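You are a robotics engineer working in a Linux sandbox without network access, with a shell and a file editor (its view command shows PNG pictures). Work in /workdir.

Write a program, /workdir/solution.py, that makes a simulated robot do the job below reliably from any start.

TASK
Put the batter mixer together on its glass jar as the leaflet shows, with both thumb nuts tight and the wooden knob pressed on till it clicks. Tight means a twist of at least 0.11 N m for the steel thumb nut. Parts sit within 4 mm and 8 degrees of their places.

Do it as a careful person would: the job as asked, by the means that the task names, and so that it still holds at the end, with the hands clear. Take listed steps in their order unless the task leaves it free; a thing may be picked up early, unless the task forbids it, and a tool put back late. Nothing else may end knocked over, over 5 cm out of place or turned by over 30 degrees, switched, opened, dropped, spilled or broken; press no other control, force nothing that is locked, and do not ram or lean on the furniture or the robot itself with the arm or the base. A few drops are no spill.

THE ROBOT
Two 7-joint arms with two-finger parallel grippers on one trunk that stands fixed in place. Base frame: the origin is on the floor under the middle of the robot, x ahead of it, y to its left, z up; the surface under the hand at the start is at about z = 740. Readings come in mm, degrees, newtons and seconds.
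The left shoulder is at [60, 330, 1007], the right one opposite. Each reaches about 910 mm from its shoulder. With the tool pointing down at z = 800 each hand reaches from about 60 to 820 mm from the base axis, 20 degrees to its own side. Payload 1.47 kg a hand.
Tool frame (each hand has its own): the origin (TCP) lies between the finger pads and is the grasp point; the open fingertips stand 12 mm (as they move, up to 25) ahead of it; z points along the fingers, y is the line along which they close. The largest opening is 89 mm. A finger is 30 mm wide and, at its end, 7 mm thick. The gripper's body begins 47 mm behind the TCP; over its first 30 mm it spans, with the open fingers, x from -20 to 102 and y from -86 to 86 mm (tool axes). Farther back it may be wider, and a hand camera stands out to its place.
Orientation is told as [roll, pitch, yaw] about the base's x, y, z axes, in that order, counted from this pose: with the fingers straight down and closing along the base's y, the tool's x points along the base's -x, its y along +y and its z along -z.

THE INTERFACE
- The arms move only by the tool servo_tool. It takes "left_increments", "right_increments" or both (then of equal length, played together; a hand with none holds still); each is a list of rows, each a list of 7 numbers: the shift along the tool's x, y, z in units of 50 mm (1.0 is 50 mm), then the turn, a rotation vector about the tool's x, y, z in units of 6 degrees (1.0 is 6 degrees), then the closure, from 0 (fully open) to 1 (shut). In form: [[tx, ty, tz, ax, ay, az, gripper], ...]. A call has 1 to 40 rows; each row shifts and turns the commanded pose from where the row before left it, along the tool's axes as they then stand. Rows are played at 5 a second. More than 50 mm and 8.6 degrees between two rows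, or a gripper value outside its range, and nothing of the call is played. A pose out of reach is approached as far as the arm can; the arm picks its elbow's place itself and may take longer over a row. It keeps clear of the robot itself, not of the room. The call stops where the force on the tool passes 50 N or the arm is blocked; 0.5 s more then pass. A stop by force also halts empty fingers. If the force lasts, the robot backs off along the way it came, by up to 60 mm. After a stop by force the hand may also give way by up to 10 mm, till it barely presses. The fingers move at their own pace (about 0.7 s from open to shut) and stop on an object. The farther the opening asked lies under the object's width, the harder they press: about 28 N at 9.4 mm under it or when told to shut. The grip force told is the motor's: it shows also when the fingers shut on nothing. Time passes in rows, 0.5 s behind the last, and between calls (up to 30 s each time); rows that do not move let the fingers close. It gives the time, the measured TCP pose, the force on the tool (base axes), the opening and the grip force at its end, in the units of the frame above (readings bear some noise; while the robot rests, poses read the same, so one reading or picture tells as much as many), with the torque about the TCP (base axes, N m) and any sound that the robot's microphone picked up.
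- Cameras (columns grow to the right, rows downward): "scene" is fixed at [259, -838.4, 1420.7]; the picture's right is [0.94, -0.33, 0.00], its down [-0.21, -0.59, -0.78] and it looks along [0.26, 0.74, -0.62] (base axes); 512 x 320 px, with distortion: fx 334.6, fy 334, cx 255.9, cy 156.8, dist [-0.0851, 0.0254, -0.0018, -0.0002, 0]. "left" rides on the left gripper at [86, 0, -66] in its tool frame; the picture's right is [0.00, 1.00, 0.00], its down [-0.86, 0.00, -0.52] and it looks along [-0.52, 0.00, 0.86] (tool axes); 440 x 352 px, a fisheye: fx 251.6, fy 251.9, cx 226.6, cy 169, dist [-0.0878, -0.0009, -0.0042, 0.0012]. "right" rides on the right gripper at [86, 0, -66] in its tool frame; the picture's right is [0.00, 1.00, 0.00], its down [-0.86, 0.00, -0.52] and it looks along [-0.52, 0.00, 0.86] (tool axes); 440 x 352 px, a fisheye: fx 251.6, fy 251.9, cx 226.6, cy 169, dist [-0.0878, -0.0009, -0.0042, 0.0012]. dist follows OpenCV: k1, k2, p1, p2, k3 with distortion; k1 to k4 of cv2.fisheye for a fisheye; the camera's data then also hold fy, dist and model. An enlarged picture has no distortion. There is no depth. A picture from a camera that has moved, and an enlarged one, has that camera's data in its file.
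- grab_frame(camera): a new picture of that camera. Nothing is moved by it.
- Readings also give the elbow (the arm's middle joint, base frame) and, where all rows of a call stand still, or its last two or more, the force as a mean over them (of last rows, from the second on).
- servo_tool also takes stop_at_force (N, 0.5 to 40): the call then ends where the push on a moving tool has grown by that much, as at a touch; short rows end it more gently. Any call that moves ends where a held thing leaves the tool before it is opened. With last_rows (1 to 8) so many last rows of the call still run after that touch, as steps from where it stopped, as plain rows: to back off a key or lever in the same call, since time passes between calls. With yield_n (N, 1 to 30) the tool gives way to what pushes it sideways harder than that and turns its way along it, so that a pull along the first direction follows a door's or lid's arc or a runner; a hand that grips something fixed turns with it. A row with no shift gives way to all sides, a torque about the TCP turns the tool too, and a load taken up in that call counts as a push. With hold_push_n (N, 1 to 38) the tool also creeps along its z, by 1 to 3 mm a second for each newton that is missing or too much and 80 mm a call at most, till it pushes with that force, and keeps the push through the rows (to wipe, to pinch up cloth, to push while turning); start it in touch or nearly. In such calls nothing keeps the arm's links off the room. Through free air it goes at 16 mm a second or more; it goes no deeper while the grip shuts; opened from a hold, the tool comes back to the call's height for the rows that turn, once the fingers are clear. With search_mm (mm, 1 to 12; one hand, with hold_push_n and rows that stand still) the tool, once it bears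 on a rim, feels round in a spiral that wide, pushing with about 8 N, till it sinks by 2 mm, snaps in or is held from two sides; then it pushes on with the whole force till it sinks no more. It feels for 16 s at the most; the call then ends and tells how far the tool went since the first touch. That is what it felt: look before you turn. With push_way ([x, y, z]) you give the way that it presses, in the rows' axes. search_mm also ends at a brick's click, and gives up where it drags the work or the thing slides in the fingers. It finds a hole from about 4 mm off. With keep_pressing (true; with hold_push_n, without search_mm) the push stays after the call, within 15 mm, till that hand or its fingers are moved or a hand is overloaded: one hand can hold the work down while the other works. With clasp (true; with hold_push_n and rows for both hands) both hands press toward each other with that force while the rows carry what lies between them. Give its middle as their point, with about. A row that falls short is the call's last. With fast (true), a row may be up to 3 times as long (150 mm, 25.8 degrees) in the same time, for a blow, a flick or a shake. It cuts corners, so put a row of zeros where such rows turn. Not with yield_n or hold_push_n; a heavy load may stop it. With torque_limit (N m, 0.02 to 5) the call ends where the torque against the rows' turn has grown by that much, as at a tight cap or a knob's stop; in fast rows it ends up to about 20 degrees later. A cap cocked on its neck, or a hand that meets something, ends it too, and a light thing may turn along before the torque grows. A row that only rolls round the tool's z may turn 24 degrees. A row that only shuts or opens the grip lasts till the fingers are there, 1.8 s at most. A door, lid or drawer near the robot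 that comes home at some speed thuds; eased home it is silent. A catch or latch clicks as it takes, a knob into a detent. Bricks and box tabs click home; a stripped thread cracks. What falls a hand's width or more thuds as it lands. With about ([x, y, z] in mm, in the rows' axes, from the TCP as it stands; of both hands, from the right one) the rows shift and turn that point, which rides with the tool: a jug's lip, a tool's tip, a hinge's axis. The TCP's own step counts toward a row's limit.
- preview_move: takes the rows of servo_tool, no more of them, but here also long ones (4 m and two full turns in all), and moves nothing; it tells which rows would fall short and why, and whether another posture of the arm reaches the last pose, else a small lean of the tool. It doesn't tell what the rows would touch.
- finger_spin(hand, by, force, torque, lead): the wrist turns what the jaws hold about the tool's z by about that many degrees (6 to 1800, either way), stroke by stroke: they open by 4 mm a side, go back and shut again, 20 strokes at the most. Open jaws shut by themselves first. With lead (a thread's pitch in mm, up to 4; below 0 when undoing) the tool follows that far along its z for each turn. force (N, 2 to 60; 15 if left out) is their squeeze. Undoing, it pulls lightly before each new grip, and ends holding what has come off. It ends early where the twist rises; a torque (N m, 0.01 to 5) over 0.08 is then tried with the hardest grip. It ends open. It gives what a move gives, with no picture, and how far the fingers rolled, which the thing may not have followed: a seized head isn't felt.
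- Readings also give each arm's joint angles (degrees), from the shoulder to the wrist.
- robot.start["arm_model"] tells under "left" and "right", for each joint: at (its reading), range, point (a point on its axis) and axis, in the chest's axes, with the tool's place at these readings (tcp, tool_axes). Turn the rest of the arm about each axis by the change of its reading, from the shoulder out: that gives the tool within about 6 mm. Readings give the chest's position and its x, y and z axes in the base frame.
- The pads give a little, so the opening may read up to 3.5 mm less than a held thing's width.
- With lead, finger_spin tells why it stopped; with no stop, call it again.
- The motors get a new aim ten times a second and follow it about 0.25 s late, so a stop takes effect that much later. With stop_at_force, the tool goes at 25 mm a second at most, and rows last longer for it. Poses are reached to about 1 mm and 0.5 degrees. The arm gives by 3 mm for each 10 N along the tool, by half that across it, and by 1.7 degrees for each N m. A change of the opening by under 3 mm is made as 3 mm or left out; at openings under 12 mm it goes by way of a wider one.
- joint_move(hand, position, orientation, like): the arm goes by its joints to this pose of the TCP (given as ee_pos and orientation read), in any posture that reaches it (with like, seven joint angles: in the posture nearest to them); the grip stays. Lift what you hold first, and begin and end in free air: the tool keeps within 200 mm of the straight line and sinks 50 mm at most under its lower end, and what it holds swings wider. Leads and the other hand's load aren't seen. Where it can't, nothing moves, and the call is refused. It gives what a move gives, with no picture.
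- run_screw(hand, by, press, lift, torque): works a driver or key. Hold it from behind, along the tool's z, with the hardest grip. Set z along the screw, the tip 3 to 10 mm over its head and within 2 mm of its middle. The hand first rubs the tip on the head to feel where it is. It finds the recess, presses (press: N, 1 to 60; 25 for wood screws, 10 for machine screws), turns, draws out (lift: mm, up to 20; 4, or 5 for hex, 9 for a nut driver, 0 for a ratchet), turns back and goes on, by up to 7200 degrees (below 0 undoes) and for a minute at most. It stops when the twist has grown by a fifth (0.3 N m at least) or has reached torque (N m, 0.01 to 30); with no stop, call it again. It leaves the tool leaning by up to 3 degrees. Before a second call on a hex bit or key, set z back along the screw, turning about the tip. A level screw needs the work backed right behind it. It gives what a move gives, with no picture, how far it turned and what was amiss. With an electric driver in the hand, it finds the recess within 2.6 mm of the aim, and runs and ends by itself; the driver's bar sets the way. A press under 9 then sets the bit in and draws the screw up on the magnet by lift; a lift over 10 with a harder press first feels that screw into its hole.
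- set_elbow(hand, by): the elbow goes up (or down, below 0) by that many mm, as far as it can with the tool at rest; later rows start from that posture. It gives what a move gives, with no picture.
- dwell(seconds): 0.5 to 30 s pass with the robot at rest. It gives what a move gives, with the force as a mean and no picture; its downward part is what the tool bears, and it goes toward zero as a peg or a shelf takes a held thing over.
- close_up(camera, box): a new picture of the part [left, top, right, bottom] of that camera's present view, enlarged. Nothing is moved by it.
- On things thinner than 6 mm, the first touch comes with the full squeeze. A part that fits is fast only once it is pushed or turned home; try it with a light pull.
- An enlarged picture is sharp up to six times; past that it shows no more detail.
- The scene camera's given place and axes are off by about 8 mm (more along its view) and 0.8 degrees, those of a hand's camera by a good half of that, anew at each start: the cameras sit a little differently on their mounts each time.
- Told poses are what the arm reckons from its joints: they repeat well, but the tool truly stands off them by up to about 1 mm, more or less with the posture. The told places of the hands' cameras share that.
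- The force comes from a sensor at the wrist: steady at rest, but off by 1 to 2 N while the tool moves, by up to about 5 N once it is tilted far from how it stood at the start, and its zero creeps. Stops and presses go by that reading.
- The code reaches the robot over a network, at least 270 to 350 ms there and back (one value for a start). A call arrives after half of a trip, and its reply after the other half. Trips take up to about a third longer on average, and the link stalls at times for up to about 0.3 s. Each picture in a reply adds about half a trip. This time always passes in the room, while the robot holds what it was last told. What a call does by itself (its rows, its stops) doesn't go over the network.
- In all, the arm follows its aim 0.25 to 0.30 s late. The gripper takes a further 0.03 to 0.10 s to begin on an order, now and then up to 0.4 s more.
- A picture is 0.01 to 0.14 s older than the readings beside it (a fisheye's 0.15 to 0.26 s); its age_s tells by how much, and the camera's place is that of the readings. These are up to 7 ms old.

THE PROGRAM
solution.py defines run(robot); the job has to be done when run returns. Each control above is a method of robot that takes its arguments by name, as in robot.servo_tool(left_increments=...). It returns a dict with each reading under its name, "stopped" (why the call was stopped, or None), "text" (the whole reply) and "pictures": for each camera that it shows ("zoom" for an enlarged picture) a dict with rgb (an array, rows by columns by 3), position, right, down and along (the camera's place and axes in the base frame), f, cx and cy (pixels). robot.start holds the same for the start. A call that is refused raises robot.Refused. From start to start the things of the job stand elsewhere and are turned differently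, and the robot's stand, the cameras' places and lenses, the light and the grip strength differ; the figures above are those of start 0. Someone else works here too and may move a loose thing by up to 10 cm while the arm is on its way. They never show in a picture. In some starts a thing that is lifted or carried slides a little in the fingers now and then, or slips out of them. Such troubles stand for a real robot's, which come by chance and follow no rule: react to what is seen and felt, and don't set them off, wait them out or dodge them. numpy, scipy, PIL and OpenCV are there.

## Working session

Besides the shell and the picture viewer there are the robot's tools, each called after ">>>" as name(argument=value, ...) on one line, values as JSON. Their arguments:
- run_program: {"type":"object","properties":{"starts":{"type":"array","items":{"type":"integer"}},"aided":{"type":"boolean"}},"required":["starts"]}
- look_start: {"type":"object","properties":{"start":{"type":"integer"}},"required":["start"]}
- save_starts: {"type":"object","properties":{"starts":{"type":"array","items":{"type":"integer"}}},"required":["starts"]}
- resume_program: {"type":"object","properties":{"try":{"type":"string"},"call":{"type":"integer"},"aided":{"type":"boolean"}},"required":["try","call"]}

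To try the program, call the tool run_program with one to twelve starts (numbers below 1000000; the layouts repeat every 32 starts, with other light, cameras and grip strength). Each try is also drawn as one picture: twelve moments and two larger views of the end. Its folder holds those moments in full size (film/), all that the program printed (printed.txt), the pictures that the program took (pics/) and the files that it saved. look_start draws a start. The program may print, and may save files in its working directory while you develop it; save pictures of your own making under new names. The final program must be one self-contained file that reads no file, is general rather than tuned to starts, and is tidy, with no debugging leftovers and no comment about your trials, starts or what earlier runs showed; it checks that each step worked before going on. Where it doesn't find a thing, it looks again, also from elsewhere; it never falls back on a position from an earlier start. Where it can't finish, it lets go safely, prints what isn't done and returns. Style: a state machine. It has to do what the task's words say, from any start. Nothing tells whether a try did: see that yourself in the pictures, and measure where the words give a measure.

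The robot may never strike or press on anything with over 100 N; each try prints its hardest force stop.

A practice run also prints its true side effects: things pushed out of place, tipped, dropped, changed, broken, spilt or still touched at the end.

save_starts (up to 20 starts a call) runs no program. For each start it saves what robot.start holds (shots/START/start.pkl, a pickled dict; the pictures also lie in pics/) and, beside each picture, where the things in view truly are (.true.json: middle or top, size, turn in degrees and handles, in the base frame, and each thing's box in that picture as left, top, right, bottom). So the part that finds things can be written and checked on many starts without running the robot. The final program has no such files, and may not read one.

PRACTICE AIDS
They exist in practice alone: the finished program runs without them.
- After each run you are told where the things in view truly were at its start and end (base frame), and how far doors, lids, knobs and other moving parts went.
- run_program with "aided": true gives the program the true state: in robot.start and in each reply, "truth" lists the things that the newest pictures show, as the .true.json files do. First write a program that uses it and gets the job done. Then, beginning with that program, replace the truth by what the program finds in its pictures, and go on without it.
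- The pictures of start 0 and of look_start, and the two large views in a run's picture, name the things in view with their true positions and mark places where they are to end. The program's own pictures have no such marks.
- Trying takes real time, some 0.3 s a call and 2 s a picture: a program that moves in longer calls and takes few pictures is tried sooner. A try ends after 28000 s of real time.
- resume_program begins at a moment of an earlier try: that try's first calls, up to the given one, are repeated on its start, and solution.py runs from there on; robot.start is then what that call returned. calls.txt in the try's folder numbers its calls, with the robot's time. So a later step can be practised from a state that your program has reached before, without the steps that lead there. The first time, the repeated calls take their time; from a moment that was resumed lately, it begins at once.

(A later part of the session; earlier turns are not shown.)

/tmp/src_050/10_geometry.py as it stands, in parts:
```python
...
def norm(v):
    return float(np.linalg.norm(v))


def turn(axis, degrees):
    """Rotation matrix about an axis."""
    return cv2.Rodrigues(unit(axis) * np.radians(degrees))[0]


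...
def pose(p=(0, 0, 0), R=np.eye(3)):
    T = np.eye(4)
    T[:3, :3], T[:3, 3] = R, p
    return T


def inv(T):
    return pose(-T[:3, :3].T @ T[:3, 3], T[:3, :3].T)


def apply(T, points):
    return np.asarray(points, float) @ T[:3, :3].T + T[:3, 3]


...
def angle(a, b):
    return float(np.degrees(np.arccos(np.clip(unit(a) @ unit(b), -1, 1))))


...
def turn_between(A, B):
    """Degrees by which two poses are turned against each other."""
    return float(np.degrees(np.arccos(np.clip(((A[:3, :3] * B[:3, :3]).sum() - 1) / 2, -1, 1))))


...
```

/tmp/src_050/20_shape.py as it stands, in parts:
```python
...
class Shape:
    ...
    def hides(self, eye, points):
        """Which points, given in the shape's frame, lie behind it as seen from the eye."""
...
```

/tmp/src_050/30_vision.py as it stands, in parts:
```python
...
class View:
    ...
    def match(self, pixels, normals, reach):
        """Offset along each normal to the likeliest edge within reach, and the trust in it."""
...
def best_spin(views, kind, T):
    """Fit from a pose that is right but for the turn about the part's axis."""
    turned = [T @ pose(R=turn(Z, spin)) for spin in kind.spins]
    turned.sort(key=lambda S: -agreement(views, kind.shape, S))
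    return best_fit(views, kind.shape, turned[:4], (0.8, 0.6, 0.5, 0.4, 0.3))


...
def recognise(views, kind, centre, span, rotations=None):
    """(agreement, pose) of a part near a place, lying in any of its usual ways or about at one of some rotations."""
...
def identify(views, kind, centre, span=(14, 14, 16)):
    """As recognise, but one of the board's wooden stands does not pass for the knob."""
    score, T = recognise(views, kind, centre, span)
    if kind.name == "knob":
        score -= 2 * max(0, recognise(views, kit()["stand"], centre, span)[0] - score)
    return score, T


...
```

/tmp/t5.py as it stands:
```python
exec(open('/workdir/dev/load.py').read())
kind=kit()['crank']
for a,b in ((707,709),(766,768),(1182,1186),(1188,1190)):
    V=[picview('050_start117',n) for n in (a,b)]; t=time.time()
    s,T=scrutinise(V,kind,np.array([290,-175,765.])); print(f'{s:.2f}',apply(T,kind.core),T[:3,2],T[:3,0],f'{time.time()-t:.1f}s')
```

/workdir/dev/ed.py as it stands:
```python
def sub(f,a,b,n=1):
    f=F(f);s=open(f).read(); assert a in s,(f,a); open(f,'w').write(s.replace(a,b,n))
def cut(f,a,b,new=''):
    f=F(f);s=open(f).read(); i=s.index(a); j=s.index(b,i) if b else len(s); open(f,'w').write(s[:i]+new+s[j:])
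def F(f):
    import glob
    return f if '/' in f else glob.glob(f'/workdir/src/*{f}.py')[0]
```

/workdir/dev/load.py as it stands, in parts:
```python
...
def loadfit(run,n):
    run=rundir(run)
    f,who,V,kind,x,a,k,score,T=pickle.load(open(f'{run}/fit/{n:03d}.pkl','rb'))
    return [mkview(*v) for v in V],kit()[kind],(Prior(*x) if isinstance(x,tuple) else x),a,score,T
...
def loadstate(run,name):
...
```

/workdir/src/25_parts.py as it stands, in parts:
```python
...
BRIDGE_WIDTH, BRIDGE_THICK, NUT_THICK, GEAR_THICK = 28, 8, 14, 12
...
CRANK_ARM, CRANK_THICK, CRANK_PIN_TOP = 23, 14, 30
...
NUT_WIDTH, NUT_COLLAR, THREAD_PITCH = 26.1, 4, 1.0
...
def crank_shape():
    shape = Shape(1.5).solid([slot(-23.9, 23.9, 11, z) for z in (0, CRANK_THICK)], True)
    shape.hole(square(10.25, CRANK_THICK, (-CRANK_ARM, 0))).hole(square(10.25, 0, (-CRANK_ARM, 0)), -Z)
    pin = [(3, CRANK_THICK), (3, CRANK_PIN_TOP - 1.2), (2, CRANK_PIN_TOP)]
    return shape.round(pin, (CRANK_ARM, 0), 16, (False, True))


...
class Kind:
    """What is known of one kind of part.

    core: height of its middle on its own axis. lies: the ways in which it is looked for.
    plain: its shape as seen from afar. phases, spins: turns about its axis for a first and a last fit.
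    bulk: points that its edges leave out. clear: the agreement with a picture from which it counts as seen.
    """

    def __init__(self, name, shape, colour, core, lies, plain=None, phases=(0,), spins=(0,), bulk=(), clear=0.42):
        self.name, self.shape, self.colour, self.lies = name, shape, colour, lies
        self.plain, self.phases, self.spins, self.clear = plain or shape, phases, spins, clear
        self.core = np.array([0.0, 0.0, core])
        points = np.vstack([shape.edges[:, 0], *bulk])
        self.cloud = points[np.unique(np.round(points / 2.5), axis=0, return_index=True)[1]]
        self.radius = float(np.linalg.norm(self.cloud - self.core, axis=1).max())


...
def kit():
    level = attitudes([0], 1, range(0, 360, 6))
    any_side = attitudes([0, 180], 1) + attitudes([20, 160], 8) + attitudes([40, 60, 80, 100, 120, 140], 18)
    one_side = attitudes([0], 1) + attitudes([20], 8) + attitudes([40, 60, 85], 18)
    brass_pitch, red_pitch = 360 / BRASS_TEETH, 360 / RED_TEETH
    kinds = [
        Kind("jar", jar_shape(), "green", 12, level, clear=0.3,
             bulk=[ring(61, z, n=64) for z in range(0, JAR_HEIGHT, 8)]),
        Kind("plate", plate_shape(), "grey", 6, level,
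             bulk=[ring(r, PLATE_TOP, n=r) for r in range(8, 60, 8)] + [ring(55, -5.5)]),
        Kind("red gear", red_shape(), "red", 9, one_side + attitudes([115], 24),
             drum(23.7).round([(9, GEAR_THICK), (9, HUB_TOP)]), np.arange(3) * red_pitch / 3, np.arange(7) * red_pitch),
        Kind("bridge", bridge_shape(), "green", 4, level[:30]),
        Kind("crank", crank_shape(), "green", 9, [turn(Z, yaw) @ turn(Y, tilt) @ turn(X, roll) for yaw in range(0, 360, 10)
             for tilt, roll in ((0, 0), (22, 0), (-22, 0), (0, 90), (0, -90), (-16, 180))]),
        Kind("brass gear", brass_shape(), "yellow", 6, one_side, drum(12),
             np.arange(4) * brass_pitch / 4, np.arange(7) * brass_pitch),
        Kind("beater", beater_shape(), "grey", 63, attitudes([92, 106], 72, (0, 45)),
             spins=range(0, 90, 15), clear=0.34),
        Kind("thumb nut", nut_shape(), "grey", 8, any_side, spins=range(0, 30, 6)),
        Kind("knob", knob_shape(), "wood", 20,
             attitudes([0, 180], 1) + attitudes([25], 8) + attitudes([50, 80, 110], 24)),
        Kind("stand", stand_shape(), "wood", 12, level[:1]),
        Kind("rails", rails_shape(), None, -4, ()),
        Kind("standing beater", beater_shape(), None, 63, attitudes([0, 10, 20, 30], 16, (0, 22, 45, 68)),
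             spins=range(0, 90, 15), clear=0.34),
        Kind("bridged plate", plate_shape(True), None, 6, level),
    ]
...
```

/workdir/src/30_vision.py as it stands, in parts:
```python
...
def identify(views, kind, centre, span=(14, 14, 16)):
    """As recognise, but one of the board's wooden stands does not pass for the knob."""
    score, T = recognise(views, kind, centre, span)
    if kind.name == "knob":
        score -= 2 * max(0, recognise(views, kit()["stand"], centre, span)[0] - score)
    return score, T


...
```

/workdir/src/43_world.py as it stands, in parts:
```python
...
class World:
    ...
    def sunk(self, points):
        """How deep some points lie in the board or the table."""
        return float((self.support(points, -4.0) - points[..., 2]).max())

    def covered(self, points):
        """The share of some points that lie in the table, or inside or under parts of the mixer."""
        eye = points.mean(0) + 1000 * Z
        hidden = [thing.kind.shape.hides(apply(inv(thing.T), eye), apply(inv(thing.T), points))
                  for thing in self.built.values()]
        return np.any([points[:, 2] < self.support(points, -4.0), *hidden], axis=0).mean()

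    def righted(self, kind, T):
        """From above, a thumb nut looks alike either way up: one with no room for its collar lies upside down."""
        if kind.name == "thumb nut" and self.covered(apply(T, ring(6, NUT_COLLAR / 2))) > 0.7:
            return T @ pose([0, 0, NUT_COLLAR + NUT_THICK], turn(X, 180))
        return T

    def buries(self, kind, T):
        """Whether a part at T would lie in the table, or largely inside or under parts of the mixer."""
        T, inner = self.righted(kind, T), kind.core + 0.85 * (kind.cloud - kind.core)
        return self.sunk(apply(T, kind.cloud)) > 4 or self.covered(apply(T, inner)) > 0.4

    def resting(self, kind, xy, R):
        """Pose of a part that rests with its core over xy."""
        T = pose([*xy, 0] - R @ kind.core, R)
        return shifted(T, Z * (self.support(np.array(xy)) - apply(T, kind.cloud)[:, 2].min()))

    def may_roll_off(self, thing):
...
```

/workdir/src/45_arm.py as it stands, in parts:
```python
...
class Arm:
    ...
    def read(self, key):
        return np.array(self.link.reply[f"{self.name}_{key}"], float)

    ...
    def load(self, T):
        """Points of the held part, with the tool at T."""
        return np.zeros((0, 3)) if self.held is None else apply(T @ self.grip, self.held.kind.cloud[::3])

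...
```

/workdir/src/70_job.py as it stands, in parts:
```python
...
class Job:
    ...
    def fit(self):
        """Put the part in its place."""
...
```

```bash
cd /workdir && export OMP_NUM_THREADS=1 && cat > /tmp/e1.py <<'E'
exec(open('/workdir/dev/ed.py').read())
sub('parts','''        Kind("crank", crank_shape(), "green", 9, [turn(Z, yaw) @ turn(Y, tilt) @ turn(X, roll) for yaw in range(0, 360, 10)
             for tilt, roll in ((0, 0), (22, 0), (-22, 0), (0, 90), (0, -90), (-16, 180))]),''',
'''        Kind("crank", crank_shape(), "green", 9, [turn(Z, yaw) @ tip for yaw in range(0, 360, 10) for tip in crank_tips],
             flip=pose([0, 0, CRANK_THICK], turn(X, 180))),''')
sub('parts','''    brass_pitch, red_pitch =''','''    crank_tips = [turn(Y, 0), turn(Y, 22), turn(Y, -22), turn(X, 90), turn(X, -90)]
    brass_pitch, red_pitch =''')
sub('parts','''any_side, spins=range(0, 30, 6)),''','''any_side, spins=range(0, 30, 6),
             flip=pose([0, 0, NUT_COLLAR + NUT_THICK], turn(X, 180))),''')
sub('parts','''from which it counts as seen.
    """

    def __init__(self, name, shape, colour, core, lies, plain=None, phases=(0,), spins=(0,), bulk=(), clear=0.42):
        self.name, self.shape, self.colour, self.lies = name, shape, colour, lies
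''','''from which it counts as seen.
    flip: the motion that turns it upside down, if it looks much the same then.
    """

    def __init__(self, name, shape, colour, core, lies, plain=None, phases=(0,), spins=(0,), bulk=(), clear=0.42,
                 flip=None):
        self.name, self.shape, self.colour, self.lies, self.flip = name, shape, colour, lies, flip
''')
sub('vision','''    """As recognise, but one of the board's wooden stands does not pass for the knob."""
    score, T = recognise(views, kind, centre, span)
''','''    """As recognise, but a part is also tried upside down, and one of the board's stands does not pass for the knob."""
    score, T = recognise(views, kind, centre, span)
    if kind.flip is not None:
        flipped = best_spin(views, kind, T @ kind.flip)
        return flipped if flipped[0] > 1.05 * score else (score, T)
''')
cut('world','    def covered(self, points):','    def resting(self, kind, xy, R):','''    def righted(self, kind, T):
        """The pose of a part that looks much the same upside down: the way up in which it rests on the table."""
        if kind.flip is None:
            return T
        misfit, other = (abs(self.sunk(apply(S, kind.cloud))) for S in (T, T @ kind.flip))
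        return T @ kind.flip if other < 2 and misfit > max(2, other + 1) else T

    def buries(self, kind, T):
        """Whether a part at T would lie in the table, or largely inside or under parts of the mixer."""
        T, eye = self.righted(kind, T), T[:3, 3] + 1000 * Z
        points = apply(T, kind.core + 0.85 * (kind.cloud - kind.core))
        hidden = [thing.kind.shape.hides(apply(inv(thing.T), eye), apply(inv(thing.T), points))
                  for thing in self.built.values()]
        return self.sunk(apply(T, kind.cloud)) > 4 or np.any(hidden, axis=0).mean() > 0.4

''')
E
python3 /tmp/e1.py; cat > /tmp/t7.py <<'E'
exec(open('/workdir/dev/load.py').read())
import re
name=sys.argv[1]
for run in sorted(glob.glob('/workdir/runs/04[0-9]_start*')):
    if not os.path.exists(run+'/log.txt'): continue
    fs=sorted(glob.glob(run+'/state/*_plan.pkl'))
    if not fs: continue
    world=loadstate(os.path.basename(run),os.path.basename(fs[0])[:-4]).world
    for l in open(run+'/log.txt'):
        m=re.match(r'\s+fit(\d+) identify . '+name+r' a=(\S+)',l)
        if m and float(m[2])>0.3 and os.path.exists(f'{run}/fit/{int(m[1]):03d}.pkl'):
            V,kind,x,a,score,T=loadfit(os.path.basename(run),int(m[1]))
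            s,S0=identify(V,kind,x,*a); S=world.righted(kind,S0)
            d=norm(apply(S,kind.core)-apply(T,kind.core)); r=angle(S[:3,2],T[:3,2]) if name!='crank' else turn_between(S,T)
            bad=d>0.7 or r>2 or s<score-0.04 or S is not S0
            print(f'\n{os.path.basename(run)} {m[1]} {score:.2f}->{s:.2f} d {d:.1f} r {r:.0f} righted {S is not S0} z {apply(T,kind.core)[2]:.0f} tilt {angle(T[:3,2],Z):.0f}' if bad else '.',end='',flush=True)
E
(python3 /tmp/t7.py crank > /tmp/o1 2>&1 &  python3 /tmp/t7.py "thumb nut" > /tmp/o2 2>&1; wait); cat /tmp/o1; echo; cat /tmp/o2; echo; python3 /tmp/t5.py
```

```text
..
041_start39 110 0.75->0.79 d 0.0 r 0 righted True z 761 tilt 0...
041_start61 114 0.35->0.73 d 1.4 r 3 righted True z 757 tilt 18................
048_start103 132 0.34->0.31 d 16.4 r 26 righted False z 763 tilt 1....
048_start104 120 0.39->0.45 d 0.6 r 1 righted True z 762 tilt 0.........
049_start2 147 0.77->0.81 d 4.1 r 180 righted False z 921 tilt 8...
049_start3 198 0.46->0.51 d 14.6 r 179 righted False z 885 tilt 4.
049_start3 202 0.39->0.49 d 12.8 r 170 righted False z 883 tilt 18
049_start3 208 0.39->0.41 d 4.2 r 180 righted False z 886 tilt 9...
049_start7 162 0.75->0.79 d 0.0 r 0 righted True z 762 tilt 0
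.............................................................................
0.39 [ 311.33 -170.21  761.6 ] [ 0.1   0.08 -0.99] [ 0.99 -0.06  0.09] 0.9s
0.47 [ 285.28 -174.53  765.21] [ 0.13 -0.99  0.  ] [ 0.99  0.13 -0.03] 0.9s
0.42 [ 285.85 -174.71  761.95] [ 0.13 -0.99  0.04] [ 0.99  0.13 -0.  ] 0.9s
0.37 [ 282.16 -170.7   767.91] [-0.09  1.   -0.01] [0.99 0.09 0.09] 0.9s
```

```bash
cd /workdir; ls; wc -l src/*.py; grep -n "flip" src/*.py
```

```text
build.sh
dev
pics
runs
shots
solution.py
src
start0
    28 src/00_head.py
    90 src/10_geometry.py
   106 src/20_shape.py
   165 src/25_parts.py
   325 src/30_vision.py
   167 src/35_survey.py
    88 src/40_kin.py
    57 src/42_hand.py
   172 src/43_world.py
   381 src/45_arm.py
   223 src/60_grasp.py
   736 src/70_job.py
  2538 total
src/25_parts.py:119:    flip: the motion that turns it upside down, if it looks much the same then.
src/25_parts.py:123:                 flip=None):
src/25_parts.py:124:        self.name, self.shape, self.colour, self.lies, self.flip = name, shape, colour, lies, flip
src/25_parts.py:148:             flip=pose([0, 0, CRANK_THICK], turn(X, 180))),
src/25_parts.py:154:             flip=pose([0, 0, NUT_COLLAR + NUT_THICK], turn(X, 180))),
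src/30_vision.py:264:    if kind.flip is not None:
src/30_vision.py:265:        flipped = best_spin(views, kind, T @ kind.flip)
src/30_vision.py:266:        return flipped if flipped[0] > 1.05 * score else (score, T)
src/43_world.py:70:        if kind.flip is None:
src/43_world.py:72:        misfit, other = (abs(self.sunk(apply(S, kind.cloud))) for S in (T, T @ kind.flip))
src/43_world.py:73:        return T @ kind.flip if other < 2 and misfit > max(2, other + 1) else T
```

```bash
cd /workdir; cat src/00_head.py src/25_parts.py src/30_vision.py
```

```text
"""Puts the batter mixer together on its glass jar, in the leaflet's order.

The parts are found by fitting their shapes to the edges in the hand cameras' pictures. `Job` is the state machine:

    survey -> calibrate -> choose -> find -> plan -> gauge -> pick -> fit -> check -> choose -> ... -> finish

A beater goes through hand_over after pick, and an awkwardly lying part through park. From check, a thumb nut goes
through tighten and, if that has twisted the plate, square_up; the knob through press and, if that has turned the
crank, wind_back. A step that does not work out raises Trouble, upon which the job chooses anew or, if a thing is
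lost, surveys again and tries to retrieve it.

Lengths are in mm, angles in degrees, forces in N and twists in N m; a pose is a 4 x 4 matrix in the base frame.
"""

import collections
import contextlib
import copy
import functools
import itertools
import operator

import cv2
import numpy as np
from scipy.spatial import cKDTree
from scipy.spatial.distance import cdist
from scipy.spatial.transform import Rotation


# ---------------------------------------------------------------- the kit (mm)
# Each part has its origin in the middle of its underside and z along the way it goes on.
# The jar and the plate share their x and y: the bridge runs along x, the beaters stand at -y.

SHAFTS = ((-26, -16), (26, -16))
POSTS = ((-50, 9), (50, 9))
AXLE = (0, 9)
JAR_HEIGHT, SOCKET_TOP, SOCKET_FLOOR = 110, 24, 8
PLATE_TOP, SPACER_TOP, AXLE_TOP, STUD_TOP = 6, 19, 28, 40
BRIDGE_WIDTH, BRIDGE_THICK, NUT_THICK, GEAR_THICK = 28, 8, 14, 12
HUB_TOP, RED_TOP = 38, 54
CRANK_ARM, CRANK_THICK, CRANK_PIN_TOP = 23, 14, 30
BEATER_LENGTH, KNOB_HEIGHT, KNOB_WIDTH = 126, 36, 25
NUT_WIDTH, NUT_COLLAR, THREAD_PITCH = 26.1, 4, 1.0
BRASS_TEETH, BRASS_PHASE, RED_TEETH, RED_PHASE = 14, 7.7, 28, 3.8
BOARD_THICK, BOARD_HALF = 12, np.array([170, 430])
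LEAFLET_WIDTH, LEAFLET_HEIGHT, LEAFLET_LEAN = 420, 297, 27


def jar_shape():
    shape = Shape(2.5)
    for at in SHAFTS:
        shape.round([(8, 6), (8, SOCKET_TOP)], at, caps=(False, True)).hole(ring(5.2, SOCKET_TOP, at, 20))
    for radius, z in ((60.9, JAR_HEIGHT), (55.8, JAR_HEIGHT), (61.7, 7.5)):
        shape.hole(ring(radius, z, n=64))
    return shape


def beater_shape():
    shape = Shape(2).round([(1, 0), (2.9, 2), (2.9, 18)], n=12, caps=(True, False))
    shape.round([(4.4, 18), (4.4, 107.2)], n=12)
    shape.solid([square(5.9, 107.2), square(5.9, 121.3), square(2.4, BEATER_LENGTH)], caps=(False, True))
    loop = np.array([[3.8, 0, 21.5], [14, 0, 23.6], [18.6, 0, 27], [20.1, 0, 31.7], [20.1, 0, 59.2], [3.8, 0, 80]])
    for quarter in range(4):
        shape.wire(loop @ turn(Z, 90 * quarter).T, 1.35)
    return shape


def bridge_outline(z):
    return slot(-48.8, 48.8, BRIDGE_WIDTH / 2, z)


def plate_shape(bridged=False):
    shape = Shape(2.5).solid([ring(63, 0), ring(63, PLATE_TOP)], True)
    if bridged:
        shape.solid([bridge_outline(SPACER_TOP + z) + [*AXLE, 0] for z in (0, BRIDGE_THICK)], True)
    for at in SHAFTS:
        shape.hole(ring(4.8, PLATE_TOP, at, 20))
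    for at in POSTS:
        shape.round([(7, PLATE_TOP), (7, SPACER_TOP)], at, 20, (False, True))
        shape.round([(3, SPACER_TOP), (3, STUD_TOP - 1.5), (2, STUD_TOP)], at, 12, (False, True))
    return shape.round([(5, PLATE_TOP), (5, AXLE_TOP - 1.5), (3.5, AXLE_TOP)], AXLE, 16, (False, True))


def brass_shape():
    shape = Shape(1.2).solid([teeth(BRASS_TEETH, 10.5, 12.7, 2.7, 1.2, z, BRASS_PHASE) for z in (0, GEAR_THICK)], True)
    return shape.hole(square(6.8, GEAR_THICK)).hole(square(6.8, 0), -Z)


def red_shape():
    shape = Shape(1.8).solid([teeth(RED_TEETH, 22.6, 24.7, 3.1, 1.3, z, RED_PHASE) for z in (0, GEAR_THICK)], True)
    shape.round([(9, GEAR_THICK), (9, HUB_TOP - 1.2), (8, HUB_TOP)], n=32, caps=(False, True))
    return shape.solid([square(10, HUB_TOP), square(10, RED_TOP - 3), square(7, RED_TOP)], caps=(False, True))


def bridge_shape():
    shape = Shape(2).solid([bridge_outline(z) for z in (0, BRIDGE_THICK)], True)
    for x, _ in POSTS:
        shape.hole(ring(3.55, BRIDGE_THICK, (x, 0), 16))
    return shape.hole(ring(9.6, BRIDGE_THICK, n=32))


def nut_shape():
    shape = Shape(1.2).solid([ring(13.5, z, n=12) for z in (NUT_COLLAR, NUT_THICK)])
    shape.round([(7, 0), (7, NUT_COLLAR)], caps=(True, False))
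    return shape.hole(ring(3.83, NUT_THICK, n=12)).hole(ring(3.83, 0, n=12), -Z)


def crank_shape():
    shape = Shape(1.5).solid([slot(-23.9, 23.9, 11, z) for z in (0, CRANK_THICK)], True)
    shape.hole(square(10.25, CRANK_THICK, (-CRANK_ARM, 0))).hole(square(10.25, 0, (-CRANK_ARM, 0)), -Z)
    pin = [(3, CRANK_THICK), (3, CRANK_PIN_TOP - 1.2), (2, CRANK_PIN_TOP)]
    return shape.round(pin, (CRANK_ARM, 0), 16, (False, True))


def knob_shape():
    return Shape(1.5).round([(9, 0), (9, 17), (12.5, 21), (12.5, 31), (8, KNOB_HEIGHT)], n=32)


def stand_shape():
    return Shape(1.5).round([(12, 0), (12, 16)], n=32).hole(ring(4.6, 16, n=16))


def rails_shape():
    """The two rails on which the bridge is laid out, in the bridge's frame."""
    shape = Shape(2)
    for x in (-28, 28):
        shape.solid([square(1, z) * [5, 36, 1] + [x, 0, 0] for z in (-8, 0)])
    return shape


def drum(radius):
    """A gear's wheel without its teeth."""
    return Shape(1.5).round([(radius, 0), (radius, GEAR_THICK)], n=32)


def attitudes(tilts, bearings, spins=(0,)):
    """Rotations that tip z by each tilt towards each of so many bearings, after each spin about z."""
    return [turn(Z, 360 * i / bearings) @ turn(Y, tilt) @ turn(Z, spin)
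            for tilt in tilts for i in range(bearings if tilt % 180 else 1) for spin in spins]


class Kind:
    """What is known of one kind of part.

    core: height of its middle on its own axis. lies: the ways in which it is looked for.
    plain: its shape as seen from afar. phases, spins: turns about its axis for a first and a last fit.
    bulk: points that its edges leave out. clear: the agreement with a picture from which it counts as seen.
    flip: the motion that turns it upside down, if it looks much the same then.
    """

    def __init__(self, name, shape, colour, core, lies, plain=None, phases=(0,), spins=(0,), bulk=(), clear=0.42,
                 flip=None):
        self.name, self.shape, self.colour, self.lies, self.flip = name, shape, colour, lies, flip
        self.plain, self.phases, self.spins, self.clear = plain or shape, phases, spins, clear
        self.core = np.array([0.0, 0.0, core])
        points = np.vstack([shape.edges[:, 0], *bulk])
        self.cloud = points[np.unique(np.round(points / 2.5), axis=0, return_index=True)[1]]
        self.radius = float(np.linalg.norm(self.cloud - self.core, axis=1).max())


@functools.cache
def kit():
    level = attitudes([0], 1, range(0, 360, 6))
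    any_side = attitudes([0, 180], 1) + attitudes([20, 160], 8) + attitudes([40, 60, 80, 100, 120, 140], 18)
    one_side = attitudes([0], 1) + attitudes([20], 8) + attitudes([40, 60, 85], 18)
    crank_tips = [turn(Y, 0), turn(Y, 22), turn(Y, -22), turn(X, 90), turn(X, -90)]
    brass_pitch, red_pitch = 360 / BRASS_TEETH, 360 / RED_TEETH
    kinds = [
        Kind("jar", jar_shape(), "green", 12, level, clear=0.3,
             bulk=[ring(61, z, n=64) for z in range(0, JAR_HEIGHT, 8)]),
        Kind("plate", plate_shape(), "grey", 6, level,
             bulk=[ring(r, PLATE_TOP, n=r) for r in range(8, 60, 8)] + [ring(55, -5.5)]),
        Kind("red gear", red_shape(), "red", 9, one_side + attitudes([115], 24),
             drum(23.7).round([(9, GEAR_THICK), (9, HUB_TOP)]), np.arange(3) * red_pitch / 3, np.arange(7) * red_pitch),
        Kind("bridge", bridge_shape(), "green", 4, level[:30]),
        Kind("crank", crank_shape(), "green", 9, [turn(Z, yaw) @ tip for yaw in range(0, 360, 10) for tip in crank_tips],
             flip=pose([0, 0, CRANK_THICK], turn(X, 180))),
        Kind("brass gear", brass_shape(), "yellow", 6, one_side, drum(12),
             np.arange(4) * brass_pitch / 4, np.arange(7) * brass_pitch),
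        Kind("beater", beater_shape(), "grey", 63, attitudes([92, 106], 72, (0, 45)),
             spins=range(0, 90, 15), clear=0.34),
        Kind("thumb nut", nut_shape(), "grey", 8, any_side, spins=range(0, 30, 6),
             flip=pose([0, 0, NUT_COLLAR + NUT_THICK], turn(X, 180))),
        Kind("knob", knob_shape(), "wood", 20,
             attitudes([0, 180], 1) + attitudes([25], 8) + attitudes([50, 80, 110], 24)),
        Kind("stand", stand_shape(), "wood", 12, level[:1]),
        Kind("rails", rails_shape(), None, -4, ()),
        Kind("standing beater", beater_shape(), None, 63, attitudes([0, 10, 20, 30], 16, (0, 22, 45, 68)),
             spins=range(0, 90, 15), clear=0.34),
        Kind("bridged plate", plate_shape(True), None, 6, level),
    ]
    return {kind.name: kind for kind in kinds}


# ---------------------------------------------------------------- vision

STRAY = 0.25


def camera_pose(picture):
    R = np.column_stack([picture["right"], picture["down"], picture["along"]])
    return pose(picture["position"], frame(R[:, 2], R[:, 0]))


def lens_project(lens, q):
    """Pixels of points, given in the camera's frame, through a picture's lens."""
    x, y = q[..., 0] / q[..., 2], q[..., 1] / q[..., 2]
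    if lens.get("model") == "fisheye":
        r = np.hypot(x, y) + 1e-9
        t = np.arctan(r)
        scale = t * (1 + sum(k * t ** (2 * i + 2) for i, k in enumerate(lens["dist"]))) / r
        x, y = x * scale, y * scale
    return np.stack([lens["cx"] + lens["f"] * x, lens["cy"] + lens.get("fy", lens["f"]) * y], axis=-1)


def sample(image, pixels):
    pixels = np.asarray(pixels, np.float32)
    return cv2.remap(image, pixels[..., 0], pixels[..., 1], cv2.INTER_LINEAR, borderMode=cv2.BORDER_REPLICATE)


def tones(rgb):
    """Brightness, red against green and yellow against blue, on a scale that shadows only shift."""
    log = np.log(cv2.GaussianBlur(rgb.astype(np.float32), (0, 0), 0.9) + 20)
    return log @ np.float32([[0.33, 0.9, 0.5], [0.33, -0.9, 0.5], [0.33, 0, -1]])


def slopes(tone):
    dx, dy = cv2.Sobel(tone, cv2.CV_32F, 1, 0, scale=0.125), cv2.Sobel(tone, cv2.CV_32F, 0, 1, scale=0.125)
    return dx, dy, float(np.median(np.sqrt((dx ** 2 + dy ** 2).sum(2))))


def edge_maps(tone, spread):
    """For each of eight directions, from 0 to 1, whether an edge lies across it within `spread` pixels."""
    dx, dy, grain = slopes(tone)
    total = (dx ** 2 + dy ** 2).sum(2) + 1e-12
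    disc = cv2.getStructuringElement(cv2.MORPH_ELLIPSE, (2 * spread + 1,) * 2)
    maps = []
    for a in np.arange(8, dtype=np.float32) * np.float32(np.pi / 8):
        across = ((dx * np.cos(a) + dy * np.sin(a)) ** 2).sum(2)
        strength = across / (across + min(0.008 + 2.5 * grain, 0.035) ** 2) * (across / total) ** 3
        maps.append(cv2.GaussianBlur(cv2.dilate(strength, disc), (0, 0), 0.4 + 0.5 * spread))
    return np.array(maps)


def stencil(pixels, normals, count):
    """(direction, row, column) of some edge points, picked so that no one direction outweighs the rest."""
    ways = np.round(np.arctan2(normals[:, 1], normals[:, 0]) / (np.pi / 8)).astype(int) % 8
    share = np.cumsum(np.bincount(ways, minlength=8)[ways] ** -0.5)
    picked = np.searchsorted(share, (np.arange(count) + 0.5) / count * share[-1])
    return np.column_stack([ways[picked], np.round(pixels[picked, ::-1]).astype(int)])


def slide(maps, points, height, width):
    """Mean of the maps under a stencil, for each shift of it over a window."""
    total = np.zeros((height, width), np.uint16)
    for layer, row, column in points:
        total += maps[layer, row:row + height, column:column + width]
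    return total / np.float32(255 * len(points))


class View:
    """An enlarged picture with the place of its camera, and the things that are in the way."""

    def __init__(self, picture, name, told, correction, screens=()):
        self.name, self.rgb = name, picture["rgb"]
        self.lens = {key: picture[key] for key in ("f", "cx", "cy")}
        self.told, self.screens = told, list(screens)
        self.camera = self.told @ correction
        self.tone = tones(self.rgb)
        self.dx, self.dy, self.grain = slopes(self.tone)

    @property
    def eye(self):
        return self.camera[:3, 3]

    def project(self, points):
        return lens_project(self.lens, apply(inv(self.camera), points))

    def scale(self, point):
        """Pixels per millimetre at a point."""
        return self.lens["f"] / apply(inv(self.camera), point)[2]

    def inside(self, pixels, margin=3):
        return ((pixels > margin) & (pixels < np.array(self.rgb.shape[1::-1]) - 1 - margin)).all(-1)

    def visible(self, shape, T):
        """Edge points of a shape at T that this view shows: places, pixels and normals in the picture."""
        eye = apply(inv(T), self.eye)
        edges = shape.edges[shape.outline(eye)]
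        edges = edges[~shape.hides(eye, edges[:, 0])]
        points = apply(T, edges[:, 0])
        keep = self.inside(self.project(points))
        for screen, at in self.screens:
            keep &= ~screen.hides(apply(inv(at), self.eye), apply(inv(at), points))
        points, along = points[keep], edges[keep, 1] @ T[:3, :3].T
        pixels = self.project(points)
        tangents = unit(self.project(points + 0.1 * along) - pixels)
        return points, pixels, tangents[:, ::-1] * [1, -1]

    def edge_profile(self, pixels, normals, reach):
        """Strength of the picture's edges across each normal, at whole pixels from -reach to reach."""
        steps = np.arange(-reach, reach + 1)[None, :, None]
        at = pixels[:, None] + steps * normals[:, None]
        side = normals[:, None, ::-1] * [1.2, -1.2]
        dx = (sample(self.dx, at - side) + sample(self.dx, at + side)) / 2
        dy = (sample(self.dy, at - side) + sample(self.dy, at + side)) / 2
        nx, ny = normals[:, 0, None, None], normals[:, 1, None, None]
        across, along = ((dx * nx + dy * ny) ** 2).sum(2), ((dy * nx - dx * ny) ** 2).sum(2)
        return np.sqrt(across) * (across / (across + along + 1e-12)) ** 2

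    def match(self, pixels, normals, reach):
        """Offset along each normal to the likeliest edge within reach, and the trust in it."""
        steps = int(np.ceil(reach)) + 2
        profile = self.edge_profile(pixels, normals, steps)
        left, middle, right = profile[:, :-2], profile[:, 1:-1], profile[:, 2:]
        offsets = np.arange(1 - steps, steps) + 0.5 * (right - left) / np.maximum(2 * middle - left - right, 1e-9)
        trust = middle ** 2 / (middle ** 2 + (0.008 + 2.5 * self.grain) ** 2) * (middle > left) * (middle >= right)
        best = (trust * np.sqrt(middle) * np.exp(-(np.minimum(np.abs(offsets), 99) / reach) ** 2)).argmax(1)
        rows = np.arange(len(best))
        return np.clip(offsets[rows, best], -steps, steps), trust[rows, best]


def twist(step, about):
    """Small motion from (shift, turn in radians) about a point."""
    R = cv2.Rodrigues(np.array(step[3:], float))[0]
    return pose(about + step[:3] - R @ about, R)


def edge_terms(view, shape, T, reach):
    """Misfit in mm of the visible edge points, their weights, the points and the misfit's direction."""
    points, pixels, normals = view.visible(shape, T)
    if len(points) < 4:
        return np.zeros(0), np.zeros(0), np.zeros((0, 3)), np.zeros((0, 3))
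    scale, firm = view.scale(T[:3, 3]), 0.3 / max(0.15, reach / 2) ** 2
    reach = max(reach * scale, 1.6)
    offsets, trust = view.match(pixels, normals, reach)
    local = apply(inv(view.camera), points)
    slope = np.column_stack([normals, -(normals * local[:, :2]).sum(1) / local[:, 2]])
    slope = slope * (view.lens["f"] / local[:, 2:] / scale) @ view.camera[:3, :3].T
    return offsets / scale, firm * trust / (1 + (offsets / (0.5 * reach)) ** 2) ** 2, points, slope


def agreement(views, shape, T, strays=None):
    """Share of the visible edge points that lie on an edge of the pictures."""
    hits = []
    for i, view in enumerate(views):
        _, pixels, normals = view.visible(shape, T if strays is None else shifted(T, strays[i]))
        if len(pixels):
            offsets, trust = view.match(pixels, normals, 2.5)
            hits.append(trust * np.exp(-(offsets / max(1.2, 0.25 * view.scale(T[:3, 3]))) ** 2))
    hits = np.concatenate(hits or [[]])
    return float(hits.sum() / (len(hits) + 10))


class Prior:
    """What is known of a pose T beforehand: six spreads, in mm and degrees, along and about the axes of `about`."""

    def __init__(self, T, spread, about=None):
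        self.T, self.spread, self.about = T, np.array(spread, float), T if about is None else about

    def terms(self, T):
        """Firmness of the prior, and the motion about its point that would bring T onto it."""
        axes, point, move = np.kron(np.eye(2), self.about[:3, :3]), self.about[:3, 3], self.T @ inv(T)
        firm = axes @ np.diag(np.r_[self.spread[:3], np.radians(self.spread[3:])] ** -2.0) @ axes.T
        return firm, np.r_[apply(move, point) - point, np.radians(rotvec(move[:3, :3]))]


def refine(views, shape, T, reaches, prior=None):
    """(agreement, pose) at which a shape lies on the edges of the views; each camera's place may stray a little."""
    strays = np.zeros((len(views), 3))
    steady = (STRAY if len(views) > 1 else 0.01) ** -2
    for reach in reaches:
        pivot = apply(T, shape.middle) if prior is None else prior.about[:3, 3]
        H = np.diag([0.3 / reach ** 2] * 3 + [60 / reach ** 2] * 3 + [steady] * strays.size)
        g = np.r_[np.zeros(6), -steady * strays.ravel()]
        for i, view in enumerate(views):
            misfit, weight, points, slope = edge_terms(view, shape, shifted(T, strays[i]), reach)
            J = np.zeros((len(misfit), len(g)))
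            J[:, :6], J[:, 6 + 3 * i:9 + 3 * i] = np.hstack([slope, np.cross(points - pivot, slope)]), slope
            H, g = H + J.T @ (J * weight[:, None]), g + J.T @ (weight * misfit)
        if prior is not None:
            firm, off = prior.terms(T)
            H[:6, :6] += firm
            g[:6] += firm @ off
        step = np.linalg.solve(H, g)
        T, strays = twist(step[:6], pivot) @ T, strays + step[6:].reshape(-1, 3)
    return agreement(views, shape, T, strays), T


def sweep(views, shape, core, rotations, centre, span, keep, axes=np.eye(3)):
    """The best few of the poses with these rotations whose core lies within span of centre, along three axes."""
    pitch = max(0.7, float(np.prod(span) / 700) ** (1 / 3))
    grid = list(itertools.product(*[np.arange(-(s // pitch), s // pitch + 1) * pitch for s in span])) @ axes.T
    sheets = []
    for view in views:
        zoom = min(1.0, 1.5 / pitch / view.scale(centre))
        tone = cv2.resize(view.tone, None, fx=zoom, fy=zoom, interpolation=cv2.INTER_AREA)
        moves = np.round((view.project(centre + grid) - view.project(centre)) * zoom).astype(int)
        pad = int(np.abs(moves).max()) + 1
        maps = np.pad(edge_maps(tone, 1), ((0, 0), (pad, pad + 1), (pad, pad + 1)), constant_values=0.1)
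        sheets.append((view, zoom, pad, (maps * 255).astype(np.uint8), moves + pad))
    found = []
    for R in rotations:
        T, score = pose(centre - R @ core, R), np.zeros(len(grid))
        for view, zoom, pad, maps, moves in sheets:
            _, pixels, normals = view.visible(shape, T)
            if len(pixels) > 10:
                fit = slide(maps, stencil((pixels + 0.5) * zoom - 0.5, normals, 80), 2 * pad + 1, 2 * pad + 1)
                score += fit[moves[:, 1], moves[:, 0]]
        found.append((score.max(), shifted(T, grid[score.argmax()])))
    return [T for _, T in sorted(found, key=lambda f: -f[0])[:keep]]


def best_fit(views, shape, starts, reaches, prior=None):
    """(agreement, pose) of the best of the fits from several starts."""
    return max((refine(views, shape, T, reaches, prior) for T in starts), key=first)


def best_spin(views, kind, T):
    """Fit from a pose that is right but for the turn about the part's axis."""
    turned = [T @ pose(R=turn(Z, spin)) for spin in kind.spins]
    turned.sort(key=lambda S: -agreement(views, kind.shape, S))
    return best_fit(views, kind.shape, turned[:4], (0.8, 0.6, 0.5, 0.4, 0.3))


def track(views, kind, prior, reach=2.0, turns=(np.eye(3),)):
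    """(agreement, pose) of a part that is within `reach` of where it is expected, after one of some turns."""
    starts = [prior.T @ pose(R=R) for R in turns]
    return best_fit(views, kind.shape, starts, np.geomspace(reach, 0.35, 7), prior)


def seek(views, kind, prior, turns, span=(3, 3, 4)):
    """As track, for a part that may be farther off."""
    rotations = [prior.T[:3, :3] @ R for R in turns]
    starts = sweep(views, kind.shape, kind.core, rotations, apply(prior.T, kind.core), span, 4)
    return best_fit(views, kind.shape, [prior.T, *starts], np.geomspace(1.5, 0.35, 8), prior)


def recognise(views, kind, centre, span, rotations=None):
    """(agreement, pose) of a part near a place, lying in any of its usual ways or about at one of some rotations."""
    rotations = rotations or [R @ turn(Z, phase) for R in kind.lies for phase in kind.phases]
    starts = sweep(views, kind.shape, kind.core, rotations, centre, span, 8)
    fits = [refine(views, kind.shape, T, (3, 2, 2, 1.5, 1, 1, 0.7)) for T in starts]
    fits.sort(key=lambda fit: -fit[0])
    return max((best_spin(views, kind, T) for _, T in fits[:2]), key=first)


def recognise_level(view, kind, centre):
    """As recognise, for a part that lies level, seen by a camera whose distance from it is not known well."""
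    places = [centre + depth * unit(centre - view.eye) for depth in range(-28, 15, 7)]
    starts = [T for place in places for T in sweep([view], kind.shape, kind.core, kind.lies, place, (18, 18, 0), 2)]
    return max((track([view], kind, Prior(T, (20, 20, 20, 0.4, 0.4, 20)), 3) for T in starts), key=first)


def identify(views, kind, centre, span=(14, 14, 16)):
    """As recognise, but a part is also tried upside down, and one of the board's stands does not pass for the knob."""
    score, T = recognise(views, kind, centre, span)
    if kind.flip is not None:
        flipped = best_spin(views, kind, T @ kind.flip)
        return flipped if flipped[0] > 1.05 * score else (score, T)
    if kind.name == "knob":
        score -= 2 * max(0, recognise(views, kit()["stand"], centre, span)[0] - score)
    return score, T


def scrutinise(views, kind, centre):
    """As identify, but a part that shows only in part is also tried tipped to all sides, as on an edge."""
    score, T = identify(views, kind, centre)
    if 0.35 * kind.clear < score < 1.2 * kind.clear and kind.name != "knob":
        tips = [turn(heading(side), tip) for tip in (14, 28) for side in range(0, 360, 30)]
        rotations = [tip @ T[:3, :3] @ turn(Z, spin) for tip in tips for spin in (0, -7, 7, 180)]
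        return max((score, T), recognise(views, kind, apply(T, kind.core), (8, 8, 10), rotations), key=first)
    return score, T


def track_held(view, kind, expected, pads):
    """(agreement, pose) of a part in the jaws, where it may have slid along the pads or swung about them."""
    score, T = track([view], kind, Prior(expected, (0.5, 0.15, 0.4, 0.15, 1, 1), pads))
    swings = [turn(pads[:3, 1], swing) @ expected[:3, :3] @ turn(Z, spin)
              for swing in range(-40, 41, 4) for spin in (0, -3, 3)]
    pivot, places = apply(inv(expected), pads[:3, 3]), apply(pads, np.outer((0, 6, 12), Z))
    starts = [S for place in places
              for S in sweep([view], kind.shape, pivot, swings, place, (12, 0, 5), 2, pads[:3, :3])]
    slid = max((track([view], kind, Prior(S, (3, 0.15, 3, 0.15, 4, 2), pads), 3) for S in [T, *starts]), key=first)
    return slid if slid[0] > 1.2 * score else (score, T)


def bend(joints, turns):
    """How the hand moves when an arm's joints, given as points and axes, turn by small angles in radians."""
    points, axes = joints
    return twist(np.r_[turns @ np.cross(points, axes), turns @ axes], np.zeros(3))


def calibrate(kind, sightings):
    """Corrections for a camera's place on its mount and for the zeros of its arm's joints, and a thing's pose.

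    sightings: for many views of that thing, the view, the arm's joints and the pose that the thing seems to have.
    Also gives how far the worst view then still strays.
    """
    T, correction, zeros, size = sightings[0][2], np.eye(4), np.zeros(7), 19 + 3 * len(sightings)
    firm = np.repeat([1e-3, 1, 4.0 ** -2, 0.008 ** -2, 0.0035 ** -2, STRAY ** -2], [3, 3, 3, 3, 7, size - 19])
    strays = np.array([apply(T, kind.core) - apply(seen, kind.core) for _, _, seen in sightings])
    for reach in (2, 2, 1.5, 1, 0.7, 0.5, 0.5, 0.4):
        H = np.diag(firm)
        g = -firm * np.r_[np.zeros(6), correction[:3, 3], np.radians(rotvec(correction[:3, :3])), zeros, strays.ravel()]
        for i, (view, joints, _) in enumerate(sightings):
            view.camera = shifted(bend(joints, zeros) @ view.told @ correction, strays[i])
            misfit, weight, points, slope = edge_terms(view, kind.shape, T, reach)
            R, J = view.camera[:3, :3], np.zeros((len(misfit), size))
            J[:, :6] = np.hstack([slope, np.cross(points - T[:3, 3], slope)])
            J[:, 6:12] = -np.hstack([slope @ R, np.cross(points - view.eye, slope) @ R])
            J[:, 12:19] = -np.column_stack([np.cross(points - point, slope) @ axis for point, axis in zip(*joints)])
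            J[:, 19 + 3 * i:22 + 3 * i] = -slope
            H, g = H + J.T @ (J * weight[:, None]), g + J.T @ (weight * misfit)
        step = np.linalg.solve(H, g)
        T, correction = twist(step[:6], T[:3, 3]) @ T, correction @ twist(step[6:12], np.zeros(3))
        zeros, strays = zeros + step[12:19], strays + step[19:].reshape(-1, 3)
    return correction, zeros, T, float(np.abs(strays).max())
```

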